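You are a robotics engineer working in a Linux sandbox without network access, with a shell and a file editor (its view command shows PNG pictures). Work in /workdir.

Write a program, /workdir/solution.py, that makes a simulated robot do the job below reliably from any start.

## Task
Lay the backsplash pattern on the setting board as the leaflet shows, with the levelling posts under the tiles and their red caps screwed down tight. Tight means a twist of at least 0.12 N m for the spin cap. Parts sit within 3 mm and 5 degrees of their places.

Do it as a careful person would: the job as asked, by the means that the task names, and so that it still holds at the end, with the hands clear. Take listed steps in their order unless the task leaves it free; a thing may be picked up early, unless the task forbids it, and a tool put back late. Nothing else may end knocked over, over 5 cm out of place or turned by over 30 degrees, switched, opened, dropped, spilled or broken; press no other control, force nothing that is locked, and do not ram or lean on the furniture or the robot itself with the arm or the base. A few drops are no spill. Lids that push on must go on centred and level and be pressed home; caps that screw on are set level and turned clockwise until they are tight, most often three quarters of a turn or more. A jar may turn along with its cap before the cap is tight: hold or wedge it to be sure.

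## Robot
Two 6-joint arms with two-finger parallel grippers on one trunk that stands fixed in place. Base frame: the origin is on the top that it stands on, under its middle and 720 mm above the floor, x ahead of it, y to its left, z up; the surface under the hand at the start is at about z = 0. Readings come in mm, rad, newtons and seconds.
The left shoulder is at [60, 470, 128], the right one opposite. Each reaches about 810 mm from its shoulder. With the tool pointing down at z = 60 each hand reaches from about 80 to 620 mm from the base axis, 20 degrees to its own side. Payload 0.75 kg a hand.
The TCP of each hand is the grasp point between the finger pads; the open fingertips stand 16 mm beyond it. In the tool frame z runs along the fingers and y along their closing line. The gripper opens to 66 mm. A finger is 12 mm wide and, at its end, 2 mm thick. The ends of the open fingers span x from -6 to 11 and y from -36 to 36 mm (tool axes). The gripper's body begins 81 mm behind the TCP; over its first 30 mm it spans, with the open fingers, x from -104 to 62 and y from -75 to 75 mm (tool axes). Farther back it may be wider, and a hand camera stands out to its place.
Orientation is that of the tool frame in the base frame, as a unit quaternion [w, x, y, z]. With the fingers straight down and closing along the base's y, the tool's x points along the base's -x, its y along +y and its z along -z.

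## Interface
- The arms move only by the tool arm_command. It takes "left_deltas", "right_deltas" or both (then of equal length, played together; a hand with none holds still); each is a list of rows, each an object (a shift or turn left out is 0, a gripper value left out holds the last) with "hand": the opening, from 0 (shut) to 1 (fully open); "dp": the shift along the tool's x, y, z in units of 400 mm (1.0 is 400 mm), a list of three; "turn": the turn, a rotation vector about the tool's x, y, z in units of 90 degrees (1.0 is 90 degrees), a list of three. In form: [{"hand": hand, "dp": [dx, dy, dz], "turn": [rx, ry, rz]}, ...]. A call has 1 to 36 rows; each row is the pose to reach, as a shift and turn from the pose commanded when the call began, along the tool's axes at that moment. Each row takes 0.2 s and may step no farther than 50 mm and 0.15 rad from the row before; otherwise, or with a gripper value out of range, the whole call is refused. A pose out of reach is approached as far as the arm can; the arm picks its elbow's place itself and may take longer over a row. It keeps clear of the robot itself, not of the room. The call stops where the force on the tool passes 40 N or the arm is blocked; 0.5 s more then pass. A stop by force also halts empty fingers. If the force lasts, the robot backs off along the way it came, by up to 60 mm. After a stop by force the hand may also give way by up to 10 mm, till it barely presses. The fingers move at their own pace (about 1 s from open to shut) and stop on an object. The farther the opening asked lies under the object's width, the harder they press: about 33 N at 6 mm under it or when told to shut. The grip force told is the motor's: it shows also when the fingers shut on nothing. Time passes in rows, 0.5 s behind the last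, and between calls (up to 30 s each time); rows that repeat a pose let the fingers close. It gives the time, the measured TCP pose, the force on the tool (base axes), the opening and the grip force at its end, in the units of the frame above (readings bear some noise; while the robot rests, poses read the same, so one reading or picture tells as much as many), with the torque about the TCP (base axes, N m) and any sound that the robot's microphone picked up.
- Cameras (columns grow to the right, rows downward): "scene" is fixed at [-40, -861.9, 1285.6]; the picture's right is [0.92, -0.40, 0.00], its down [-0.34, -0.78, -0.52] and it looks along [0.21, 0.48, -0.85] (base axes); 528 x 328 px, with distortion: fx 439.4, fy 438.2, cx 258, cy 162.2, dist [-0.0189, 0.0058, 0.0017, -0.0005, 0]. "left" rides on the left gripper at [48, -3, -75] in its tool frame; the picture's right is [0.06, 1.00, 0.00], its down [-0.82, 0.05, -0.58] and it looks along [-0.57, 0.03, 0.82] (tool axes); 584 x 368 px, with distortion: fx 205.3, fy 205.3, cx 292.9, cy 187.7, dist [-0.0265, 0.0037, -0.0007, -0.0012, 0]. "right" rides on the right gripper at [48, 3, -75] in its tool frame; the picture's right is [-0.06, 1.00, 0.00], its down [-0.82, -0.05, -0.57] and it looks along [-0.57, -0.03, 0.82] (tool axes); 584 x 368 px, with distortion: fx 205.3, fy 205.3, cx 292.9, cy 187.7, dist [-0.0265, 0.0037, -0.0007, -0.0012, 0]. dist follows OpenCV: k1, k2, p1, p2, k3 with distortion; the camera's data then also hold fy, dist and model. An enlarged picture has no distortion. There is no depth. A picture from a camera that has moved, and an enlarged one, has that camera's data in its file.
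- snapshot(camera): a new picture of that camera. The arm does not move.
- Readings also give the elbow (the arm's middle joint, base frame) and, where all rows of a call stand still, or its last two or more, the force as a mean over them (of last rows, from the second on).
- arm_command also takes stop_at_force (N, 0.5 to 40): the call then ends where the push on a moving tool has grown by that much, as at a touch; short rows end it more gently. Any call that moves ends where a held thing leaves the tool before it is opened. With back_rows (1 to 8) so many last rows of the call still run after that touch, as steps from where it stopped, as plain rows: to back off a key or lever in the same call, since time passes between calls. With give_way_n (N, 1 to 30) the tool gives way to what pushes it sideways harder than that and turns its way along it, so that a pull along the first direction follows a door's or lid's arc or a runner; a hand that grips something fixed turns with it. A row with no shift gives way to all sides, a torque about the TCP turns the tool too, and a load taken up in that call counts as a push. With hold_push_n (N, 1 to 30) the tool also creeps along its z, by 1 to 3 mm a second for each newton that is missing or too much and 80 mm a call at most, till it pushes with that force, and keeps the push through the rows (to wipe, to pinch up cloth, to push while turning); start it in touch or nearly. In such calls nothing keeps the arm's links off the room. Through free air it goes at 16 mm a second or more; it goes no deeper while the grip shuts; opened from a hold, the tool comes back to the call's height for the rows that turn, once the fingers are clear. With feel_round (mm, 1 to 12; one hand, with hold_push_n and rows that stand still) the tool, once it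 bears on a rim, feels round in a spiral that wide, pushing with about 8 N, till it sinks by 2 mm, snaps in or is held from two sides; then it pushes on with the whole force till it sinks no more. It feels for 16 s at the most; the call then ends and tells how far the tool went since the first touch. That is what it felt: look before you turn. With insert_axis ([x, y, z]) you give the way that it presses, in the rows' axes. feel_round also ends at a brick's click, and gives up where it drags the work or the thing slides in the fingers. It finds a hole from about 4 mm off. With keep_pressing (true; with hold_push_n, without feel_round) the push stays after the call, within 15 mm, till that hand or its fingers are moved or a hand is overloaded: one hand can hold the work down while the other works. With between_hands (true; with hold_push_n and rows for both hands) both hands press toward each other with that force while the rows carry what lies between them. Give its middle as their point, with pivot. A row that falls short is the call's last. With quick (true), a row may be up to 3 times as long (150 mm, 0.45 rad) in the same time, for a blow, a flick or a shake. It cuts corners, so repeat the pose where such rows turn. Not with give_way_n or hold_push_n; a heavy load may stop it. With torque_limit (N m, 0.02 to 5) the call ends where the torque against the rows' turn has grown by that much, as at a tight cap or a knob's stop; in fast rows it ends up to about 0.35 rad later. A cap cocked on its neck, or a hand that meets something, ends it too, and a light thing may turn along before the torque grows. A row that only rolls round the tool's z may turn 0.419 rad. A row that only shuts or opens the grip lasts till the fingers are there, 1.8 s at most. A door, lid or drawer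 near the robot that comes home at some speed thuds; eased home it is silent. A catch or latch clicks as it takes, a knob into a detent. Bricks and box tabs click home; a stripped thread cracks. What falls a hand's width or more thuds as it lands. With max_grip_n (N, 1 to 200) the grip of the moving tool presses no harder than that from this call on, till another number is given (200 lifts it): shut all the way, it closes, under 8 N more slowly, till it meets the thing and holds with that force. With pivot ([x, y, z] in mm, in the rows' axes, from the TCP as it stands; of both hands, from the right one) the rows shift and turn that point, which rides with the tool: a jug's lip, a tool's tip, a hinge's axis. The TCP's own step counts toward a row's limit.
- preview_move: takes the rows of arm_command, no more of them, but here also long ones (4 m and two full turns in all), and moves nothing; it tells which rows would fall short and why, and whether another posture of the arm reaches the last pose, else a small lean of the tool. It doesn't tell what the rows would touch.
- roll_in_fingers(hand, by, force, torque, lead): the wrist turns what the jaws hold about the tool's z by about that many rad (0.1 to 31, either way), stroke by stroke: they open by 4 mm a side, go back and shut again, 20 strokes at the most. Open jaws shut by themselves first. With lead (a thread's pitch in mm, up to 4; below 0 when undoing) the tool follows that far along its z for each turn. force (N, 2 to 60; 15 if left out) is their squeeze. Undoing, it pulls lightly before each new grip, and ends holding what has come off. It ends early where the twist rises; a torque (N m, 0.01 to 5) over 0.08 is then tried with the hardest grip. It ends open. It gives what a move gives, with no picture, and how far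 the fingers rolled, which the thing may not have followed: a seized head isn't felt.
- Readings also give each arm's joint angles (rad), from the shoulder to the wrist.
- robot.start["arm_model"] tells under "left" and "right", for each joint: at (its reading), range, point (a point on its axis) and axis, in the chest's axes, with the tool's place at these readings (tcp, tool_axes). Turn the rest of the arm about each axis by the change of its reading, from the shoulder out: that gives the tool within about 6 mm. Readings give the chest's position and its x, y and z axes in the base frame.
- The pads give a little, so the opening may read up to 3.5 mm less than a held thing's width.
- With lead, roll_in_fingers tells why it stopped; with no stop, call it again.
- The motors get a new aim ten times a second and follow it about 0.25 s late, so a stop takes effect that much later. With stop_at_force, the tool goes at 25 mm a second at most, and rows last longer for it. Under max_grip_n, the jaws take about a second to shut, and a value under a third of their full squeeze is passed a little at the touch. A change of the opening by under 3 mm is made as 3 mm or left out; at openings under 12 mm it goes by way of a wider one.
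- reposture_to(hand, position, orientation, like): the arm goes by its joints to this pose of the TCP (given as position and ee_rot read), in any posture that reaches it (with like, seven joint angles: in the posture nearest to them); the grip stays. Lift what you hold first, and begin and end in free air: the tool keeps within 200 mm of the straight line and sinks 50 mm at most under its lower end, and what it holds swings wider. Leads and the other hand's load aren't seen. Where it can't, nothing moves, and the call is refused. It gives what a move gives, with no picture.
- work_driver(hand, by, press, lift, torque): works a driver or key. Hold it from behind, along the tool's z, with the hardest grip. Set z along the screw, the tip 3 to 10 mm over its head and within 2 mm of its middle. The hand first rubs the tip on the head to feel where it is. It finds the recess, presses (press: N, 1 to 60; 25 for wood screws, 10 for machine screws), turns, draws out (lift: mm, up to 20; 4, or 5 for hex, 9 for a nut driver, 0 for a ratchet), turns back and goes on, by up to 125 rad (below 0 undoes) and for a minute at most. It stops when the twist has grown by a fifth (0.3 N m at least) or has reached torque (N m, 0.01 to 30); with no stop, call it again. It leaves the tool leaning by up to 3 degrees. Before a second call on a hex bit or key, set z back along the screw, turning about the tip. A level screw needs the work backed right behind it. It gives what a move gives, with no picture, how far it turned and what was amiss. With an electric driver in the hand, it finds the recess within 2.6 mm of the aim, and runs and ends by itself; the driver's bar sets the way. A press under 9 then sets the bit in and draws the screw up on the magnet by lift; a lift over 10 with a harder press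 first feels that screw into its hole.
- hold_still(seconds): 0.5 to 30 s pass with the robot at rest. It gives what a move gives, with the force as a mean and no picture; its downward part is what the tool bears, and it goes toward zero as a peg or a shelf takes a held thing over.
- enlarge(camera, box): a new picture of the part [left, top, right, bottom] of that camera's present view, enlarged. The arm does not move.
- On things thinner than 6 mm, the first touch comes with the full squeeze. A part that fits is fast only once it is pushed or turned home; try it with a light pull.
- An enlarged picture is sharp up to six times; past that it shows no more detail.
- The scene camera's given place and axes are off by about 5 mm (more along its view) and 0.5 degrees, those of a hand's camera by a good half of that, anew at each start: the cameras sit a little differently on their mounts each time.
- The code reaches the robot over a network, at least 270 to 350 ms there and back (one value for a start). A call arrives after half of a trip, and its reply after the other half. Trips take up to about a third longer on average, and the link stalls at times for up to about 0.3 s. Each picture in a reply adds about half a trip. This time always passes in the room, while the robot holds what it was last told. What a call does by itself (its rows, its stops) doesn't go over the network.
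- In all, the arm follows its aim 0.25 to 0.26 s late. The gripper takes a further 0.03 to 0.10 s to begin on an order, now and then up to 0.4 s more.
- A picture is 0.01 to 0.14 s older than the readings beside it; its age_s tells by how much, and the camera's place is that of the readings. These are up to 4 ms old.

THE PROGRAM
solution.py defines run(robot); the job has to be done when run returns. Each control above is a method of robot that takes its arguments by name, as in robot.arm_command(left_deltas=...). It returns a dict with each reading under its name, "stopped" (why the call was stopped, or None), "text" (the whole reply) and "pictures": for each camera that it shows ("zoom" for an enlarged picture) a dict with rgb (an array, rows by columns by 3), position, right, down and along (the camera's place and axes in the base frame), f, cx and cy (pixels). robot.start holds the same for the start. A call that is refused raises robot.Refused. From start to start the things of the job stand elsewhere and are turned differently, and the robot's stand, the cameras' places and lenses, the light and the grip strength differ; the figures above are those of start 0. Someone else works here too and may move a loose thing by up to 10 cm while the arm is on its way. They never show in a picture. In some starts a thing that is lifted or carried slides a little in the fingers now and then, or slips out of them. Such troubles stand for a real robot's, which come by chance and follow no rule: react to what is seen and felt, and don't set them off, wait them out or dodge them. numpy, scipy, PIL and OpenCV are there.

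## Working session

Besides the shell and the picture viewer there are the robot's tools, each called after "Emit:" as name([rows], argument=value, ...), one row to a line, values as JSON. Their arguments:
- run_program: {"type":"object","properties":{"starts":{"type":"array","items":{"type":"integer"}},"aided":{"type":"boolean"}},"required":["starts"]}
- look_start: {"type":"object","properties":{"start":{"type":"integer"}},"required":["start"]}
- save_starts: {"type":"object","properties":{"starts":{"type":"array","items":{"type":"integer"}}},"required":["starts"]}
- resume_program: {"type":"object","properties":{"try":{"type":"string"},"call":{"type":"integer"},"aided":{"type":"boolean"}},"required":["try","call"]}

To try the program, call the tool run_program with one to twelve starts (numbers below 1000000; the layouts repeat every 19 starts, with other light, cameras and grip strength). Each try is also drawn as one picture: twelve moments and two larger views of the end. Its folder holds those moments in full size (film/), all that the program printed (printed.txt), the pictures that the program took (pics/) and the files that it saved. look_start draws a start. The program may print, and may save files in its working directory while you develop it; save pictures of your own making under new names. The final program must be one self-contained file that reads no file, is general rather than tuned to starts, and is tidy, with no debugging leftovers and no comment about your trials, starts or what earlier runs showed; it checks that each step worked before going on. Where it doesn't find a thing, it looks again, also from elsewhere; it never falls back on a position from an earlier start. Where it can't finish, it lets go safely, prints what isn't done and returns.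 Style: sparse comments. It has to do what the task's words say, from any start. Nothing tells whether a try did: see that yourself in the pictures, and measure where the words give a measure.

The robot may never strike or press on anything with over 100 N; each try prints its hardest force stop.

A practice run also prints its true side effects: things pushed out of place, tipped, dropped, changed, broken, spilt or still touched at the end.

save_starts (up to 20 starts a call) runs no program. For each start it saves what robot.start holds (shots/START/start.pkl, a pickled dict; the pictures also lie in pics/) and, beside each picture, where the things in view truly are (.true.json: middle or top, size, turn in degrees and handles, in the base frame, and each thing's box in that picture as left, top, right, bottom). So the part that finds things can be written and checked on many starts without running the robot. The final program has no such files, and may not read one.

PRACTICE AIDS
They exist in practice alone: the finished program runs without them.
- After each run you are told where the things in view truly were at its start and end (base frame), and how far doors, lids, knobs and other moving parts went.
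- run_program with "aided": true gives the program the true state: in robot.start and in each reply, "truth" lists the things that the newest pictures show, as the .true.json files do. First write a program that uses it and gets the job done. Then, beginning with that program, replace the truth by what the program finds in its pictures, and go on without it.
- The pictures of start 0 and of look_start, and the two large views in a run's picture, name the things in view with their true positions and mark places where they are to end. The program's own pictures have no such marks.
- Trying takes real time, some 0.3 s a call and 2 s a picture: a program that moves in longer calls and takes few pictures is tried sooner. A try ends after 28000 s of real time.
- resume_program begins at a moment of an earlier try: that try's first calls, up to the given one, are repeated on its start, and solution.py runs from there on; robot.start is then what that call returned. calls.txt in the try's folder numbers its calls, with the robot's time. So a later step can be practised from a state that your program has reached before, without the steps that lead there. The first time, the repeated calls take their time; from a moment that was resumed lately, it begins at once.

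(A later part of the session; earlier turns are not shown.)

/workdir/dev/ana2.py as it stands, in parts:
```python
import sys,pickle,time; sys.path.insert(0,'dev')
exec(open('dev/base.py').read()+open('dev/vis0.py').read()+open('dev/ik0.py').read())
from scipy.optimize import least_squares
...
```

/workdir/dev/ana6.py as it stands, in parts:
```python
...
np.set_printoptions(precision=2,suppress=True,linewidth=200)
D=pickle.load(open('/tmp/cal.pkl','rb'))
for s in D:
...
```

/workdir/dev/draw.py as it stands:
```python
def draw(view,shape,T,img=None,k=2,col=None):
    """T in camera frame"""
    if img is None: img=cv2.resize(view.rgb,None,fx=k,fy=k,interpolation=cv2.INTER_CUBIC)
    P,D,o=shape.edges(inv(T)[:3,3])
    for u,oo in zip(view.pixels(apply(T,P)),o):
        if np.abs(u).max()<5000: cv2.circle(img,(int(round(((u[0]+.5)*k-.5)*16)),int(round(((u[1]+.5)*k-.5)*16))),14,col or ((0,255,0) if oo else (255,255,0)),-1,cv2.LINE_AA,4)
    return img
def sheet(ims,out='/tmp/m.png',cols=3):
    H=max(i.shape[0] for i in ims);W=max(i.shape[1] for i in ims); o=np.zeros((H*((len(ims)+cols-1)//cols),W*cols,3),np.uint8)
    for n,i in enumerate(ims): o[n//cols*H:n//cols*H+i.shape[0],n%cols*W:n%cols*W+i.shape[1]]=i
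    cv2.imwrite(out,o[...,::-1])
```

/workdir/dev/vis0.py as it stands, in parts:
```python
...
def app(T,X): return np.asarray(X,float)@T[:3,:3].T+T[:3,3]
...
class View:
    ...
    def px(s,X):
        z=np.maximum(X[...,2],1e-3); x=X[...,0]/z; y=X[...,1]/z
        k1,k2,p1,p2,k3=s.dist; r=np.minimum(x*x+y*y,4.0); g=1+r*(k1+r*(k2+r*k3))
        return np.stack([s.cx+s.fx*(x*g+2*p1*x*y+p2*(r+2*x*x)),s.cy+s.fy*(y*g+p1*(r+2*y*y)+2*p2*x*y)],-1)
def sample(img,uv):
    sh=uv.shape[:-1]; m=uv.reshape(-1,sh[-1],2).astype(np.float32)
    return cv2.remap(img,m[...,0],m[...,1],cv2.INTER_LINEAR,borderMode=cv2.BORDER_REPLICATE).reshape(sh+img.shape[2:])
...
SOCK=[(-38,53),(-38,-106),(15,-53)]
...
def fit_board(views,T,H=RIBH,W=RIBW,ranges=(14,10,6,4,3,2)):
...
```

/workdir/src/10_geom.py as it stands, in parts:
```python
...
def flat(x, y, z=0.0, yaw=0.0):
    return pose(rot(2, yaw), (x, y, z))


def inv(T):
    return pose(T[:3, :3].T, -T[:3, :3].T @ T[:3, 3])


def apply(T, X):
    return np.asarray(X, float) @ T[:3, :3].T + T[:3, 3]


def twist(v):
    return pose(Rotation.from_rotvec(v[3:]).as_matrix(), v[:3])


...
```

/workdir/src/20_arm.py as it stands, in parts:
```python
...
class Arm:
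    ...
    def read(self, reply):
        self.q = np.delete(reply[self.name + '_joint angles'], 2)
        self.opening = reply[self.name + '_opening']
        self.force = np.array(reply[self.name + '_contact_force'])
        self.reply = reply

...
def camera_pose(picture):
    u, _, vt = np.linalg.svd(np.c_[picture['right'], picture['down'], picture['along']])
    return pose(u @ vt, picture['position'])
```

View /tmp/m.png

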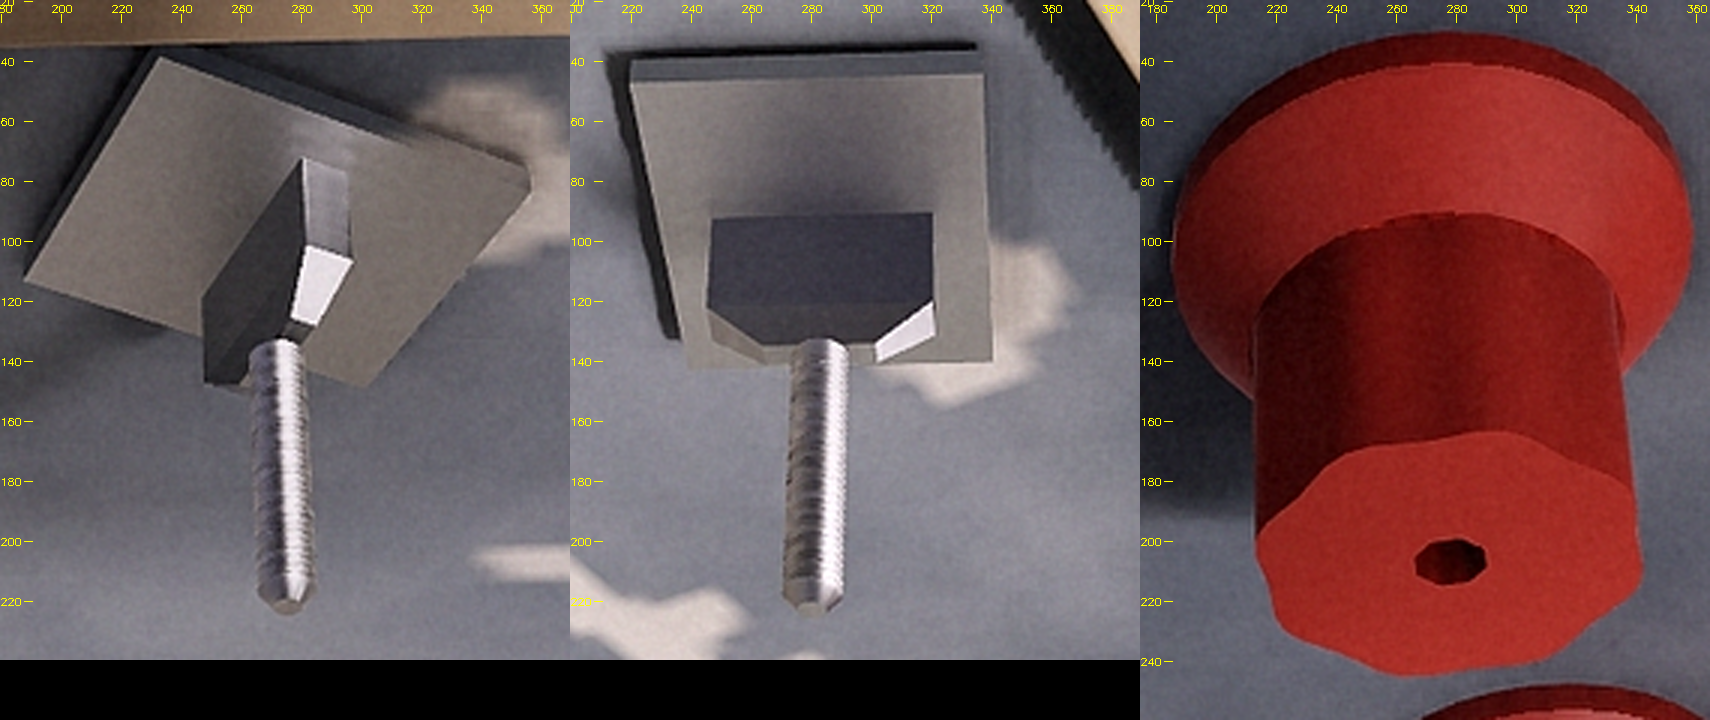

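```bash
cd /workdir; cat > /tmp/t.py <<'EOF'
import pickle
exec(open('src/10_geom.py').read()+open('src/20_arm.py').read())
np.set_printoptions(precision=2,suppress=True,linewidth=200)
L=pickle.load(open('runs/003_start0/log.pkl','rb'))
Z=[r['pictures']['zoom'] for n,k,r in L if n=='enlarge']
def pr(c,X): return np.stack([c['cx']+c['f']*X[:,0]/X[:,2],c['cy']+c['f']*X[:,1]/X[:,2]],1)
o1=np.array([(160,57),(531,192),(365,387),(24,279),(303,158),(347,172),(305,245),(352,260),(291,317),(317,326),(201,297),(205,383),(285,605)])/3+[179.5,19.5]
o2=(np.array([(631,84),(983,74),(993,360),(688,370),(631,61),(984,52),(712,219),(933,212),(707,308),(933,299),(765,345),(877,343),(812,607)])-[570,0])/3+[199.5,19.5]
def res(x):
    t,bl,bw,sh,tl,tw,th,H=x[12:]
    m1=[(-12,-15,t),(-12,15,t),(12,15,t),(12,-15,t),(-bl,-bw,t),(-bl,bw,t),(-bl,-bw,sh),(-bl,bw,sh),(-tl,-tw,th),(-tl,tw,th),(bl,-bw,t),(bl,-bw,sh),(0,0,H)]
    m2=[(12,-15,t),(-12,-15,t),(-12,15,t),(12,15,t),(12,-15,0),(-12,-15,0),(bl,-bw,t),(-bl,-bw,t),(bl,-bw,sh),(-bl,-bw,sh),(tl,-tw,th),(-tl,-tw,th),(0,0,H)]
    W=flat(480,-23,0,np.radians(-26))
    return np.r_[(pr(Z[1],apply(inv(camera_pose(Z[1]))@W@twist(x[:6]),m1))-o1).ravel(),(pr(Z[2],apply(inv(camera_pose(Z[2]))@W@twist(x[6:12]),m2))-o2).ravel()]
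f=least_squares(res,np.r_[np.zeros(12),2,8,2,11,4,1.5,14,36]); print(f.x,f.fun.std())
# cap
c=Z[4]; o=lambda a:(np.array(a)-[1140,0])/3+[174.5,19.5]
pts={'foot':o([(1300,67),(1360,43),(1440,32),(1520,42),(1600,78)]),'rim':o([(1180,200),(1230,137),(1320,84),(1440,63),(1560,85),(1650,143),(1692,225),(1670,315),(1175,280),(1215,355)]),
'neck':o([(1265,290),(1340,235),(1450,212),(1550,235),(1605,280)]),'top':o([(1258,530),(1295,497),(1350,452),(1500,432),(1570,462),(1635,485),(1642,570),(1600,612),(1540,660),(1385,675),(1330,657),(1277,622)]),'hole':o([(1414,563),(1450,539),(1487,563),(1450,585)])}
a=np.linspace(0,2*np.pi,2000)
def res(x):
    T=inv(camera_pose(c))@flat(409,-304)@twist(np.r_[x[:5],0]); out=[]
    for k,(r,z) in dict(foot=(19,0),rim=(19,x[5]),neck=(x[6],x[7]),top=(x[6],30),hole=(x[8],30)).items():
        u=pr(c,apply(T,np.c_[r*np.cos(a),r*np.sin(a),z+0*a])); out+=list(np.linalg.norm(u[None]-pts[k][:,None],axis=2).min(1))
    return np.r_[out,x[3:5]*20]
f=least_squares(res,[0,0,0,0,0,3,13,10,2.5],diff_step=None,x_scale=[1,1,1,.01,.01,1,1,1,1]); print(f.x,f.fun)
EOF
python3 /tmp/t.py
```

```text
[ -6.43  -7.54  -2.4   -0.     0.03  -0.03   0.97 -10.22  -1.11  -0.01   0.02  -0.03   2.11   8.04   1.81  10.5    3.99   1.04  13.54  35.24] 0.26862412891778625
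[-9.27 -3.82 -3.69  0.01  0.03  2.7  13.51 10.85  2.53] [0.31 0.48 0.54 0.18 1.46 1.9  1.08 0.62 0.35 1.38 0.93 1.23 1.69 0.62 1.71 1.19 0.05 0.07 0.58 0.47 0.62 2.49 1.01 1.01 2.9  3.67 0.03 3.2  0.99 1.01 0.05 0.1  0.75 0.32 0.55 0.01 0.17 0.67]
```

```bash
cd /workdir; cat > /tmp/t.py <<'EOF'
import sys,pickle
exec(open('dev/base.py').read()+open('dev/vis0.py').read()+open('dev/draw.py').read())
D=pickle.load(open('/tmp/cal.pkl','rb'))
R=[r for r in D[16]+D[11] if r['n']>150][::1]
R=[r for i,r in enumerate(R) if (inv(r['T'])[2,3]<230)]
print(len(R))
for W,H in ((2,3.5),(2,2.5),(2,4.5),(2,5.5),(1.5,3.5),(1.5,4.5),(2.5,3.5)):
    e=[fit_board([View(r['pic'])],r['T'],H,W,(2,2)) for r in R[::6]]
    print(W,H,np.mean([x[2] for x in e]).round(4),np.mean([inv(x[0])[2,3] for x in e]))
s=0.25
xs=np.arange(120,-120,-s); ys=np.arange(160,-160,-s)
X=np.stack(list(np.meshgrid(xs,ys,indexing='ij'))+[np.zeros((len(xs),len(ys)))],-1)
acc=0;wt=0
for r in R:
    v=View(r['pic']); C=app(r['T'],X); uv=v.px(C); im=sample(v.rgb.astype(np.float32),uv)
    eye=inv(r['T'])[:3,3]; d=X-eye; cs=-d[...,2]/np.linalg.norm(d,axis=-1)
    w=(uv[...,0]>0)&(uv[...,0]<583)&(uv[...,1]>0)&((uv[...,1]<125)|((abs(uv[...,0]-293)<60)&(uv[...,1]<360)))
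    w=w*cs**30/C[...,2]**4*1e9; acc=acc+im*w[...,None]; wt=wt+w
im=(acc/(wt[...,None]+1e-30)).astype(np.uint8)
cv2.imwrite('/tmp/m.png',im[...,::-1])
o=im.astype(float); yel=o[...,0]-o[...,2]; lum=o.mean(2)
def edges(p,c,n=4):
    g=np.abs(ndimage.gaussian_filter1d(p,1.5,order=1)); k=[i for i in range(1,len(g)-1) if g[i]>=g[i-1] and g[i]>g[i+1]]; k=sorted(k,key=lambda i:-g[i])[:n]; return sorted([round(float(c[i]),2) for i in k])
for x,y in SOCK:
    i=np.abs(xs-x)<24; j=np.abs(ys-y)<20
    print((x,y),'x',edges(yel[i][:,np.abs(ys-y)<6].mean(1),xs[i],2),edges(lum[i][:,np.abs(ys-y)<6].mean(1),xs[i]),'y',edges(yel[(np.abs(xs-x)<12)&(np.abs(xs-x)>5)][:,j].mean(0),ys[j],2),edges(lum[(np.abs(xs-x)<12)&(np.abs(xs-x)>5)][:,j].mean(0),ys[j]))
print(edges(yel[:,np.abs(ys-10)<5].mean(1),xs,16)); print(edges(yel[np.abs(xs+60)<5].mean(0),ys,14));print(edges(yel[np.abs(xs-45)<5].mean(0),ys,14))
EOF
python3 /tmp/t.py
```

```text
175
2 3.5 0.1023 161.57450975612522
2 2.5 0.126 161.39457744609004
2 4.5 0.1076 161.85093432686006
2 5.5 0.124 162.22185000862405
1.5 3.5 0.1167 161.87621058888405
1.5 4.5 0.1264 162.24031317914307
2.5 3.5 0.0956 161.40183924966686
(-38, 53) x [-53.25, -22.5] [-53.5, -51.5, -24.25, -22.25] y [40.25, 64.5] [40.25, 43.75, 63.5, 65.25]
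(-38, -106) x [-52.5, -22.75] [-53.5, -51.75, -23.5, -22.25] y [-118.25, -93.5] [-118.5, -116.5, -95.25, -93.5]
(15, -53) x [-0.5, 29.25] [-0.75, 1.0, 28.5, 30.5] y [-65.25, -40.75] [-65.75, -61.25, -42.25, -40.5]
[-111.75, -107.0, -98.25, -93.0, -89.75, -40.0, -36.75, 13.0, 16.75, 66.0, 70.0, 89.0, 92.75, 98.5, 102.5, 108.5]
[-149.25, -147.25, -140.25, -134.5, -130.5, -127.0, -81.5, -77.75, 24.75, 28.5, 130.5, 134.75, 139.75, 148.5]
[-149.75, -143.25, -140.25, -134.25, -130.75, -127.25, -28.5, -24.75, 24.5, 28.25, 130.5, 134.5, 140.0, 148.75]
```

View /tmp/m.png

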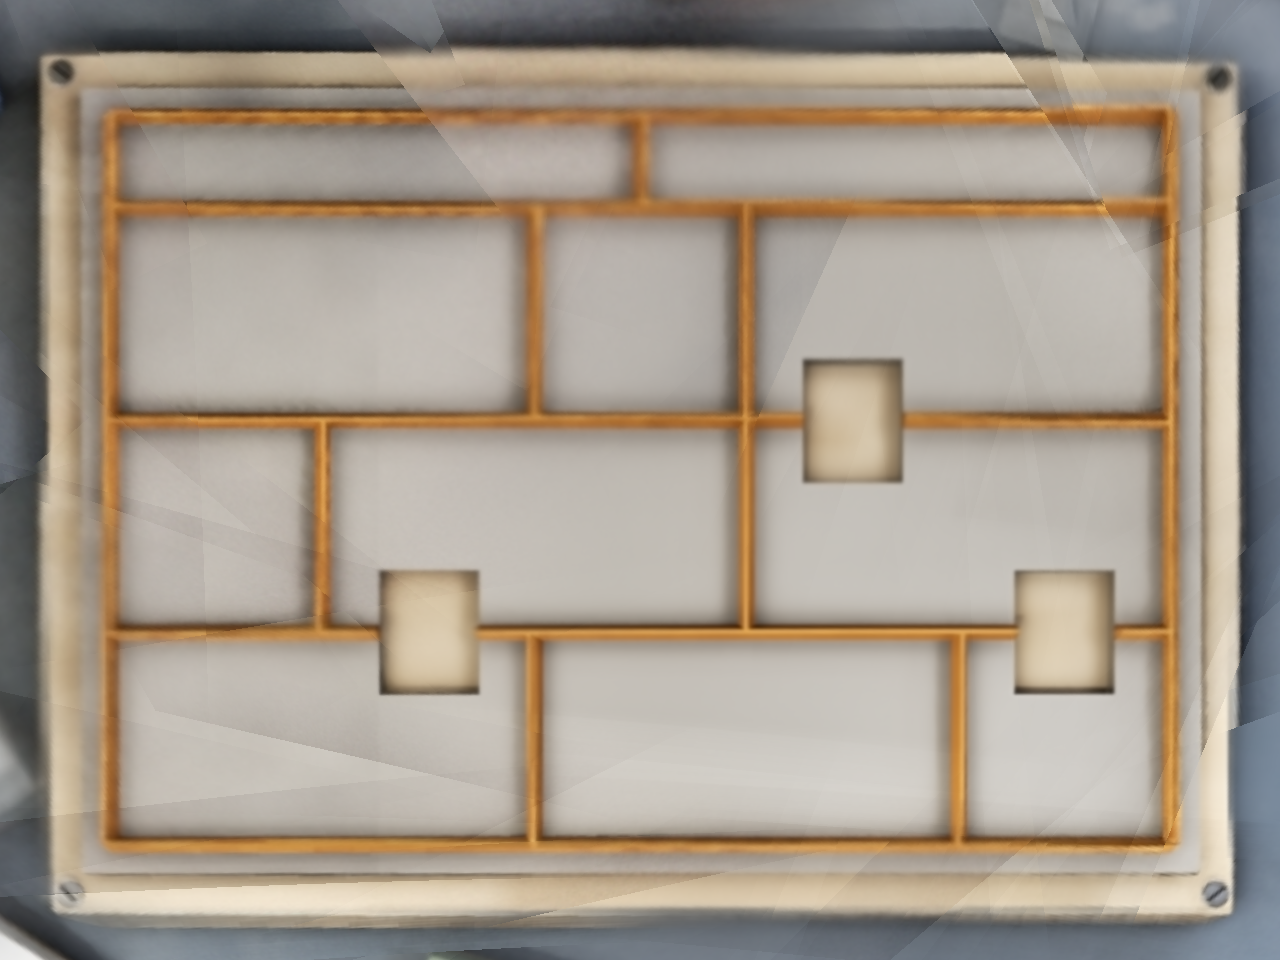

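```bash
cd /workdir && ls -la . src dev runs && cat src/10_geom.py src/20_arm.py
```

```text
.:
total 44
drwxr-xr-x  8 agent agent 4096 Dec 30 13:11 .
drwxr-xr-x 22 root  root  4096 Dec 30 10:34 ..
drwxr-xr-x  2 agent agent 4096 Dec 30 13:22 dev
drwxr-xr-x  2 agent agent 4096 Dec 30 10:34 pics
drwxr-xr-x  9 agent agent 4096 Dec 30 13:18 runs
drwxr-xr-x 21 agent agent 4096 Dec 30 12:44 shots
-rw-r--r--  1 agent agent 9547 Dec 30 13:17 solution.py
drwxr-xr-x  2 agent agent 4096 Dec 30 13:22 src
drwxr-xr-x  3 agent agent 4096 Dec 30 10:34 start0

dev:
total 84
drwxr-xr-x 2 agent agent 4096 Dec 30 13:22 .
drwxr-xr-x 8 agent agent 4096 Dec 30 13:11 ..
-rw-r--r-- 1 agent agent  904 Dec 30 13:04 ana1.py
-rw-r--r-- 1 agent agent 2022 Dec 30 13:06 ana2.py
-rw-r--r-- 1 agent agent 1584 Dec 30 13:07 ana3.py
-rw-r--r-- 1 agent agent 1685 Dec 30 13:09 ana4.py
-rw-r--r-- 1 agent agent 1482 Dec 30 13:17 ana5.py
-rw-r--r-- 1 agent agent  630 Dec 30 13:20 ana6.py
-rw-r--r-- 1 agent agent 1872 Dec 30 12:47 base.py
-rw-r--r-- 1 agent agent  736 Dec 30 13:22 draw.py
-rw-r--r-- 1 agent agent  945 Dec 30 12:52 ik0.py
-rw-r--r-- 1 agent agent 1351 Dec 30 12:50 kin0.py
-rw-r--r-- 1 agent agent  709 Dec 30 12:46 mont.py
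-rw-r--r-- 1 agent agent 1073 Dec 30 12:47 p2.py
-rw-r--r-- 1 agent agent 1669 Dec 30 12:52 p3.py
-rw-r--r-- 1 agent agent 1495 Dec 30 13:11 p4.py
-rw-r--r-- 1 agent agent  499 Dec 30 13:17 p5.py
-rw-r--r-- 1 agent agent  592 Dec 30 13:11 rec.py
-rw-r--r-- 1 agent agent 5511 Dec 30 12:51 vis0.py

runs:
total 36
drwxr-xr-x 9 agent agent 4096 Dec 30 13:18 .
drwxr-xr-x 8 agent agent 4096 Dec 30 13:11 ..
drwxr-xr-x 4 agent agent 4096 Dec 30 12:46 002_start0
drwxr-xr-x 4 agent agent 4096 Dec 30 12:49 003_start0
drwxr-xr-x 4 agent agent 4096 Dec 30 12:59 004_start11
drwxr-xr-x 4 agent agent 4096 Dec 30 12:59 004_start16
drwxr-xr-x 4 agent agent 4096 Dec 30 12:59 004_start6
drwxr-xr-x 4 agent agent 4096 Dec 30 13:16 005_start6
drwxr-xr-x 4 agent agent 4096 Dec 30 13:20 006_start6

src:
total 28
drwxr-xr-x 2 agent agent 4096 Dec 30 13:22 .
drwxr-xr-x 8 agent agent 4096 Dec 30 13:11 ..
-rw-r--r-- 1 agent agent 1469 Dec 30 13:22 10_geom.py
-rw-r--r-- 1 agent agent 7024 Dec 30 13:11 20_arm.py
-rw-r--r-- 1 agent agent 4200 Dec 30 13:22 30_shapes.py
import cv2
import numpy as np
from scipy import ndimage
from scipy.optimize import least_squares
from scipy.spatial import ConvexHull
from scipy.spatial.transform import Rotation

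UP = np.array([0.0, 0.0, 1.0])


# ---------------------------------------------------------------- poses

def rot(axis, angle):
    c, s = np.cos(angle), np.sin(angle)
    i, j = (axis + 1) % 3, (axis + 2) % 3
    R = np.eye(3)
    R[i, i] = R[j, j] = c
    R[j, i], R[i, j] = s, -s
    return R


def pose(R=None, p=(0, 0, 0)):
    T = np.eye(4)
    if R is not None:
        T[:3, :3] = R
    T[:3, 3] = p
    return T


def flat(x, y, z=0.0, yaw=0.0):
    return pose(rot(2, yaw), (x, y, z))


def inv(T):
    return pose(T[:3, :3].T, -T[:3, :3].T @ T[:3, 3])


def apply(T, X):
    return np.asarray(X, float) @ T[:3, :3].T + T[:3, 3]


def twist(v):
    return pose(Rotation.from_rotvec(v[3:]).as_matrix(), v[:3])


def untwist(T):
    return np.r_[T[:3, 3], Rotation.from_matrix(T[:3, :3]).as_rotvec()]


def raised(T, dz):
    return flat(0, 0, dz) @ T


def yaw_of(T):
    return np.arctan2(T[1, 0], T[0, 0])


def tilt_of(T):
    return np.arccos(np.clip(T[2, 2], -1, 1))


def wrap(angle, period=2 * np.pi):
    return (angle + period / 2) % period - period / 2


def pointing_down(p, yaw=0.0, lean=0.0):
    """Tool pose; the camera looks along yaw and a positive lean takes the wrist backwards."""
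    return pose(rot(2, yaw) @ rot(1, -lean) @ np.diag([-1.0, 1.0, -1.0]), p)


# ---------------------------------------------------------------- arms

SIDE = {'left': -1, 'right': 1}
UPPER_ARM, FOREARM, HAND = np.array([59.55, 0.0, 300.0]), 300.0, 199.8
OPEN = 66.0
FRICTION = np.array([3.3, 12.0, 7.0, 3.0, 4.0, 3.5]) * 1e-3
SAG = np.array([0.0, -8.0, 0.0, 0.0, 0.0, 0.0]) * 1e-3


def shoulder(name):
    return np.array([60.0, -470.0 * SIDE[name], 128.0])


def forward(name, q):
    s = SIDE[name]
    base = rot(2, s * q[0])
    fore = base @ rot(1, q[1] + q[2])
    R = fore @ rot(2, s * q[3]) @ rot(1, q[4]) @ rot(2, s * q[5])
    return pose(R, shoulder(name) + base @ rot(1, q[1]) @ UPPER_ARM + fore[:, 2] * FOREARM + R[:, 2] * HAND)


def inverse(name, T, bend=0.2):
    """Joint angles for a tool pose, or None; bend is the least bend of the elbow."""
    s = SIDE[name]
    w = T[:3, 3] - T[:3, 2] * HAND - shoulder(name)
    upper, crank = np.linalg.norm(UPPER_ARM), np.arctan2(UPPER_ARM[0], UPPER_ARM[2])
    c = (w @ w - upper ** 2 - FOREARM ** 2) / (2 * upper * FOREARM)
    if not -0.9 < c < np.cos(bend):
        return None
    e = np.arccos(c)
    turn = np.arctan2(w[1], w[0])
    lift = np.arctan2(np.hypot(w[0], w[1]), w[2]) - np.arctan2(FOREARM * np.sin(e), upper + FOREARM * np.cos(e))
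    M = (rot(2, turn) @ rot(1, lift + e)).T @ T[:3, :3]
    return np.array([s * turn, lift - crank, e + crank, s * np.arctan2(M[1, 2], M[0, 2]),
                     np.arccos(np.clip(M[2, 2], -1, 1)), s * np.arctan2(M[2, 1], -M[2, 0])])


class Arm:
    """One arm. Poses are true ones: the readings with the calibrated joint offsets applied."""

    def __init__(self, robot, name):
        self.robot, self.name = robot, name
        self.offset = np.zeros(6)
        self.lag = np.zeros(6)
        self.read(robot.start)
        self.told_mount = inv(forward(name, self.q)) @ camera_pose(robot.start['pictures'][name])
        self.mount = self.told_mount.copy()

    def read(self, reply):
        self.q = np.delete(reply[self.name + '_joint angles'], 2)
        self.opening = reply[self.name + '_opening']
        self.force = np.array(reply[self.name + '_contact_force'])
        self.reply = reply

    @property
    def tool(self):
        return forward(self.name, self.q + self.offset)

    def joints(self, T, bend=0.3):
        q = inverse(self.name, T, bend)
        if q is None:
            return None
        q = q - self.offset
        within = abs(q[0]) < 2.6 and -1.5 < q[1] < 1.17 and abs(q[3]) < 1.6 and 0.35 < q[4] < 2.14 and abs(q[5]) < 2.98
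        return q if within else None

    def command(self, aims, hand=None, **options):
        """Plays aims (joint angles of the motors) as rows from the present aim."""
        origin = inv(forward(self.name, self.q + self.lag + SAG))
        rows = []
        for q in aims:
            step = untwist(origin @ forward(self.name, q + SAG))
            rows.append({'dp': (step[:3] / 400).tolist(), 'turn': (step[3:] / (np.pi / 2)).tolist()})
            if hand is not None:
                rows[-1]['hand'] = float(np.clip(hand / OPEN, 0, 1))
        self.read(self.robot.arm_command(**{self.name + '_deltas': rows}, **options))
        cut = self.reply['stopped'] is not None or 'out of reach' in self.reply['text']
        self.lag = np.zeros(6) if cut else aims[-1] - self.q
        return not cut

    def follow(self, path, free=True, **options):
        """Follows joint angles, leading each joint by its friction in the way that it has to go."""
        before, lead, aims = self.q, self.lag, []
        for i, q in enumerate(path):
            ahead = path[min(i + 2, len(path) - 1)] - before
            lead = np.where(np.abs(ahead) > 1.1e-3, np.sign(ahead) * FRICTION, np.clip(lead, -FRICTION, FRICTION))
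            aims.append(q + lead)
            before = q
        start = self.q
        done = self.command(aims, **options)
        if done and free:
            moved = (self.q - start) * np.sign(lead) > 2.5e-3
            self.lag = np.where(moved | (np.abs(self.q - start) > 0.03), lead, np.clip(self.lag, -FRICTION, FRICTION))
        return done

    def path(self, goal, speed):
        """Eased joint path that swings round the shoulder with the tool's radius and height blended evenly."""
        start = self.tool
        centre = shoulder(self.name)
        ends = [start[:3, 3] - centre, forward(self.name, goal + self.offset)[:3, 3] - centre]
        ends = np.array([(np.hypot(p[0], p[1]), np.arctan2(p[1], p[0]), p[2]) for p in ends])

        def at(t):
            q = self.q + (goal - self.q) * t
            r, a, z = ends[0] + (ends[1] - ends[0]) * t
            T = pose(forward(self.name, q + self.offset)[:3, :3], centre + (r * np.cos(a), r * np.sin(a), z))
            exact = inverse(self.name, T, 0.15)
            return q if exact is None else q + wrap(exact - self.offset - q)

        marks = [forward(self.name, at(t)) for t in np.linspace(0, 1, 9)]
        steps = np.array([untwist(inv(a) @ b) for a, b in zip(marks, marks[1:])])
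        size = 8 * max(np.linalg.norm(steps[:, :3], axis=1).max() / speed, np.linalg.norm(steps[:, 3:], axis=1).max() / 0.115)
        pace = np.r_[0.5, np.ones(max(int(np.ceil(size)) - 1, 0)), 0.5, 0.2, 0.05]
        return [at(t) for t in np.cumsum(pace) / pace.sum()]

    def move(self, T, speed=34.0, **options):
        goal = self.joints(T, 0.2)
        if goal is None:
            raise Trouble('a pose is out of reach')
        path = self.path(goal, speed)
        while path:
            count = len(path) if len(path) <= 26 else min(26, len(path) - 5)
            if not self.follow(path[:count], **options):
                return False
            path = path[count:]
        return True

    def miss(self, T):
        return T[:3, 3] - self.tool[:3, 3], np.linalg.norm(untwist(inv(self.tool) @ T)[3:])

    def settle(self, T, across=0.5, height=0.8, tries=6):
        for _ in range(tries):
            shift, angle = self.miss(T)
            if np.hypot(*shift[:2]) < across and abs(shift[2]) < height and angle < 0.012 * max(1, across):
                return True
            if not self.follow([self.joints(T, 0.2)]):
                break
        return False

    def grip(self, width, **options):
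        self.command([self.q + self.lag], hand=width, **options)

    def look(self, box=None):
        if box is None:
            picture = self.robot.snapshot(camera=self.name)['pictures'][self.name]
        else:
            picture = self.robot.enlarge(camera=self.name, box=[int(round(b)) for b in box])['pictures']['zoom']
        q = inverse(self.name, camera_pose(picture) @ inv(self.told_mount), 0.02)
        if q is not None and np.abs(wrap(q - self.q)).max() < 0.05:
            self.lag = self.lag - wrap(q - self.q)
            self.q = self.q + wrap(q - self.q)
        return View(picture, self)


class Trouble(Exception):
    pass


def camera_pose(picture):
    u, _, vt = np.linalg.svd(np.c_[picture['right'], picture['down'], picture['along']])
    return pose(u @ vt, picture['position'])
```

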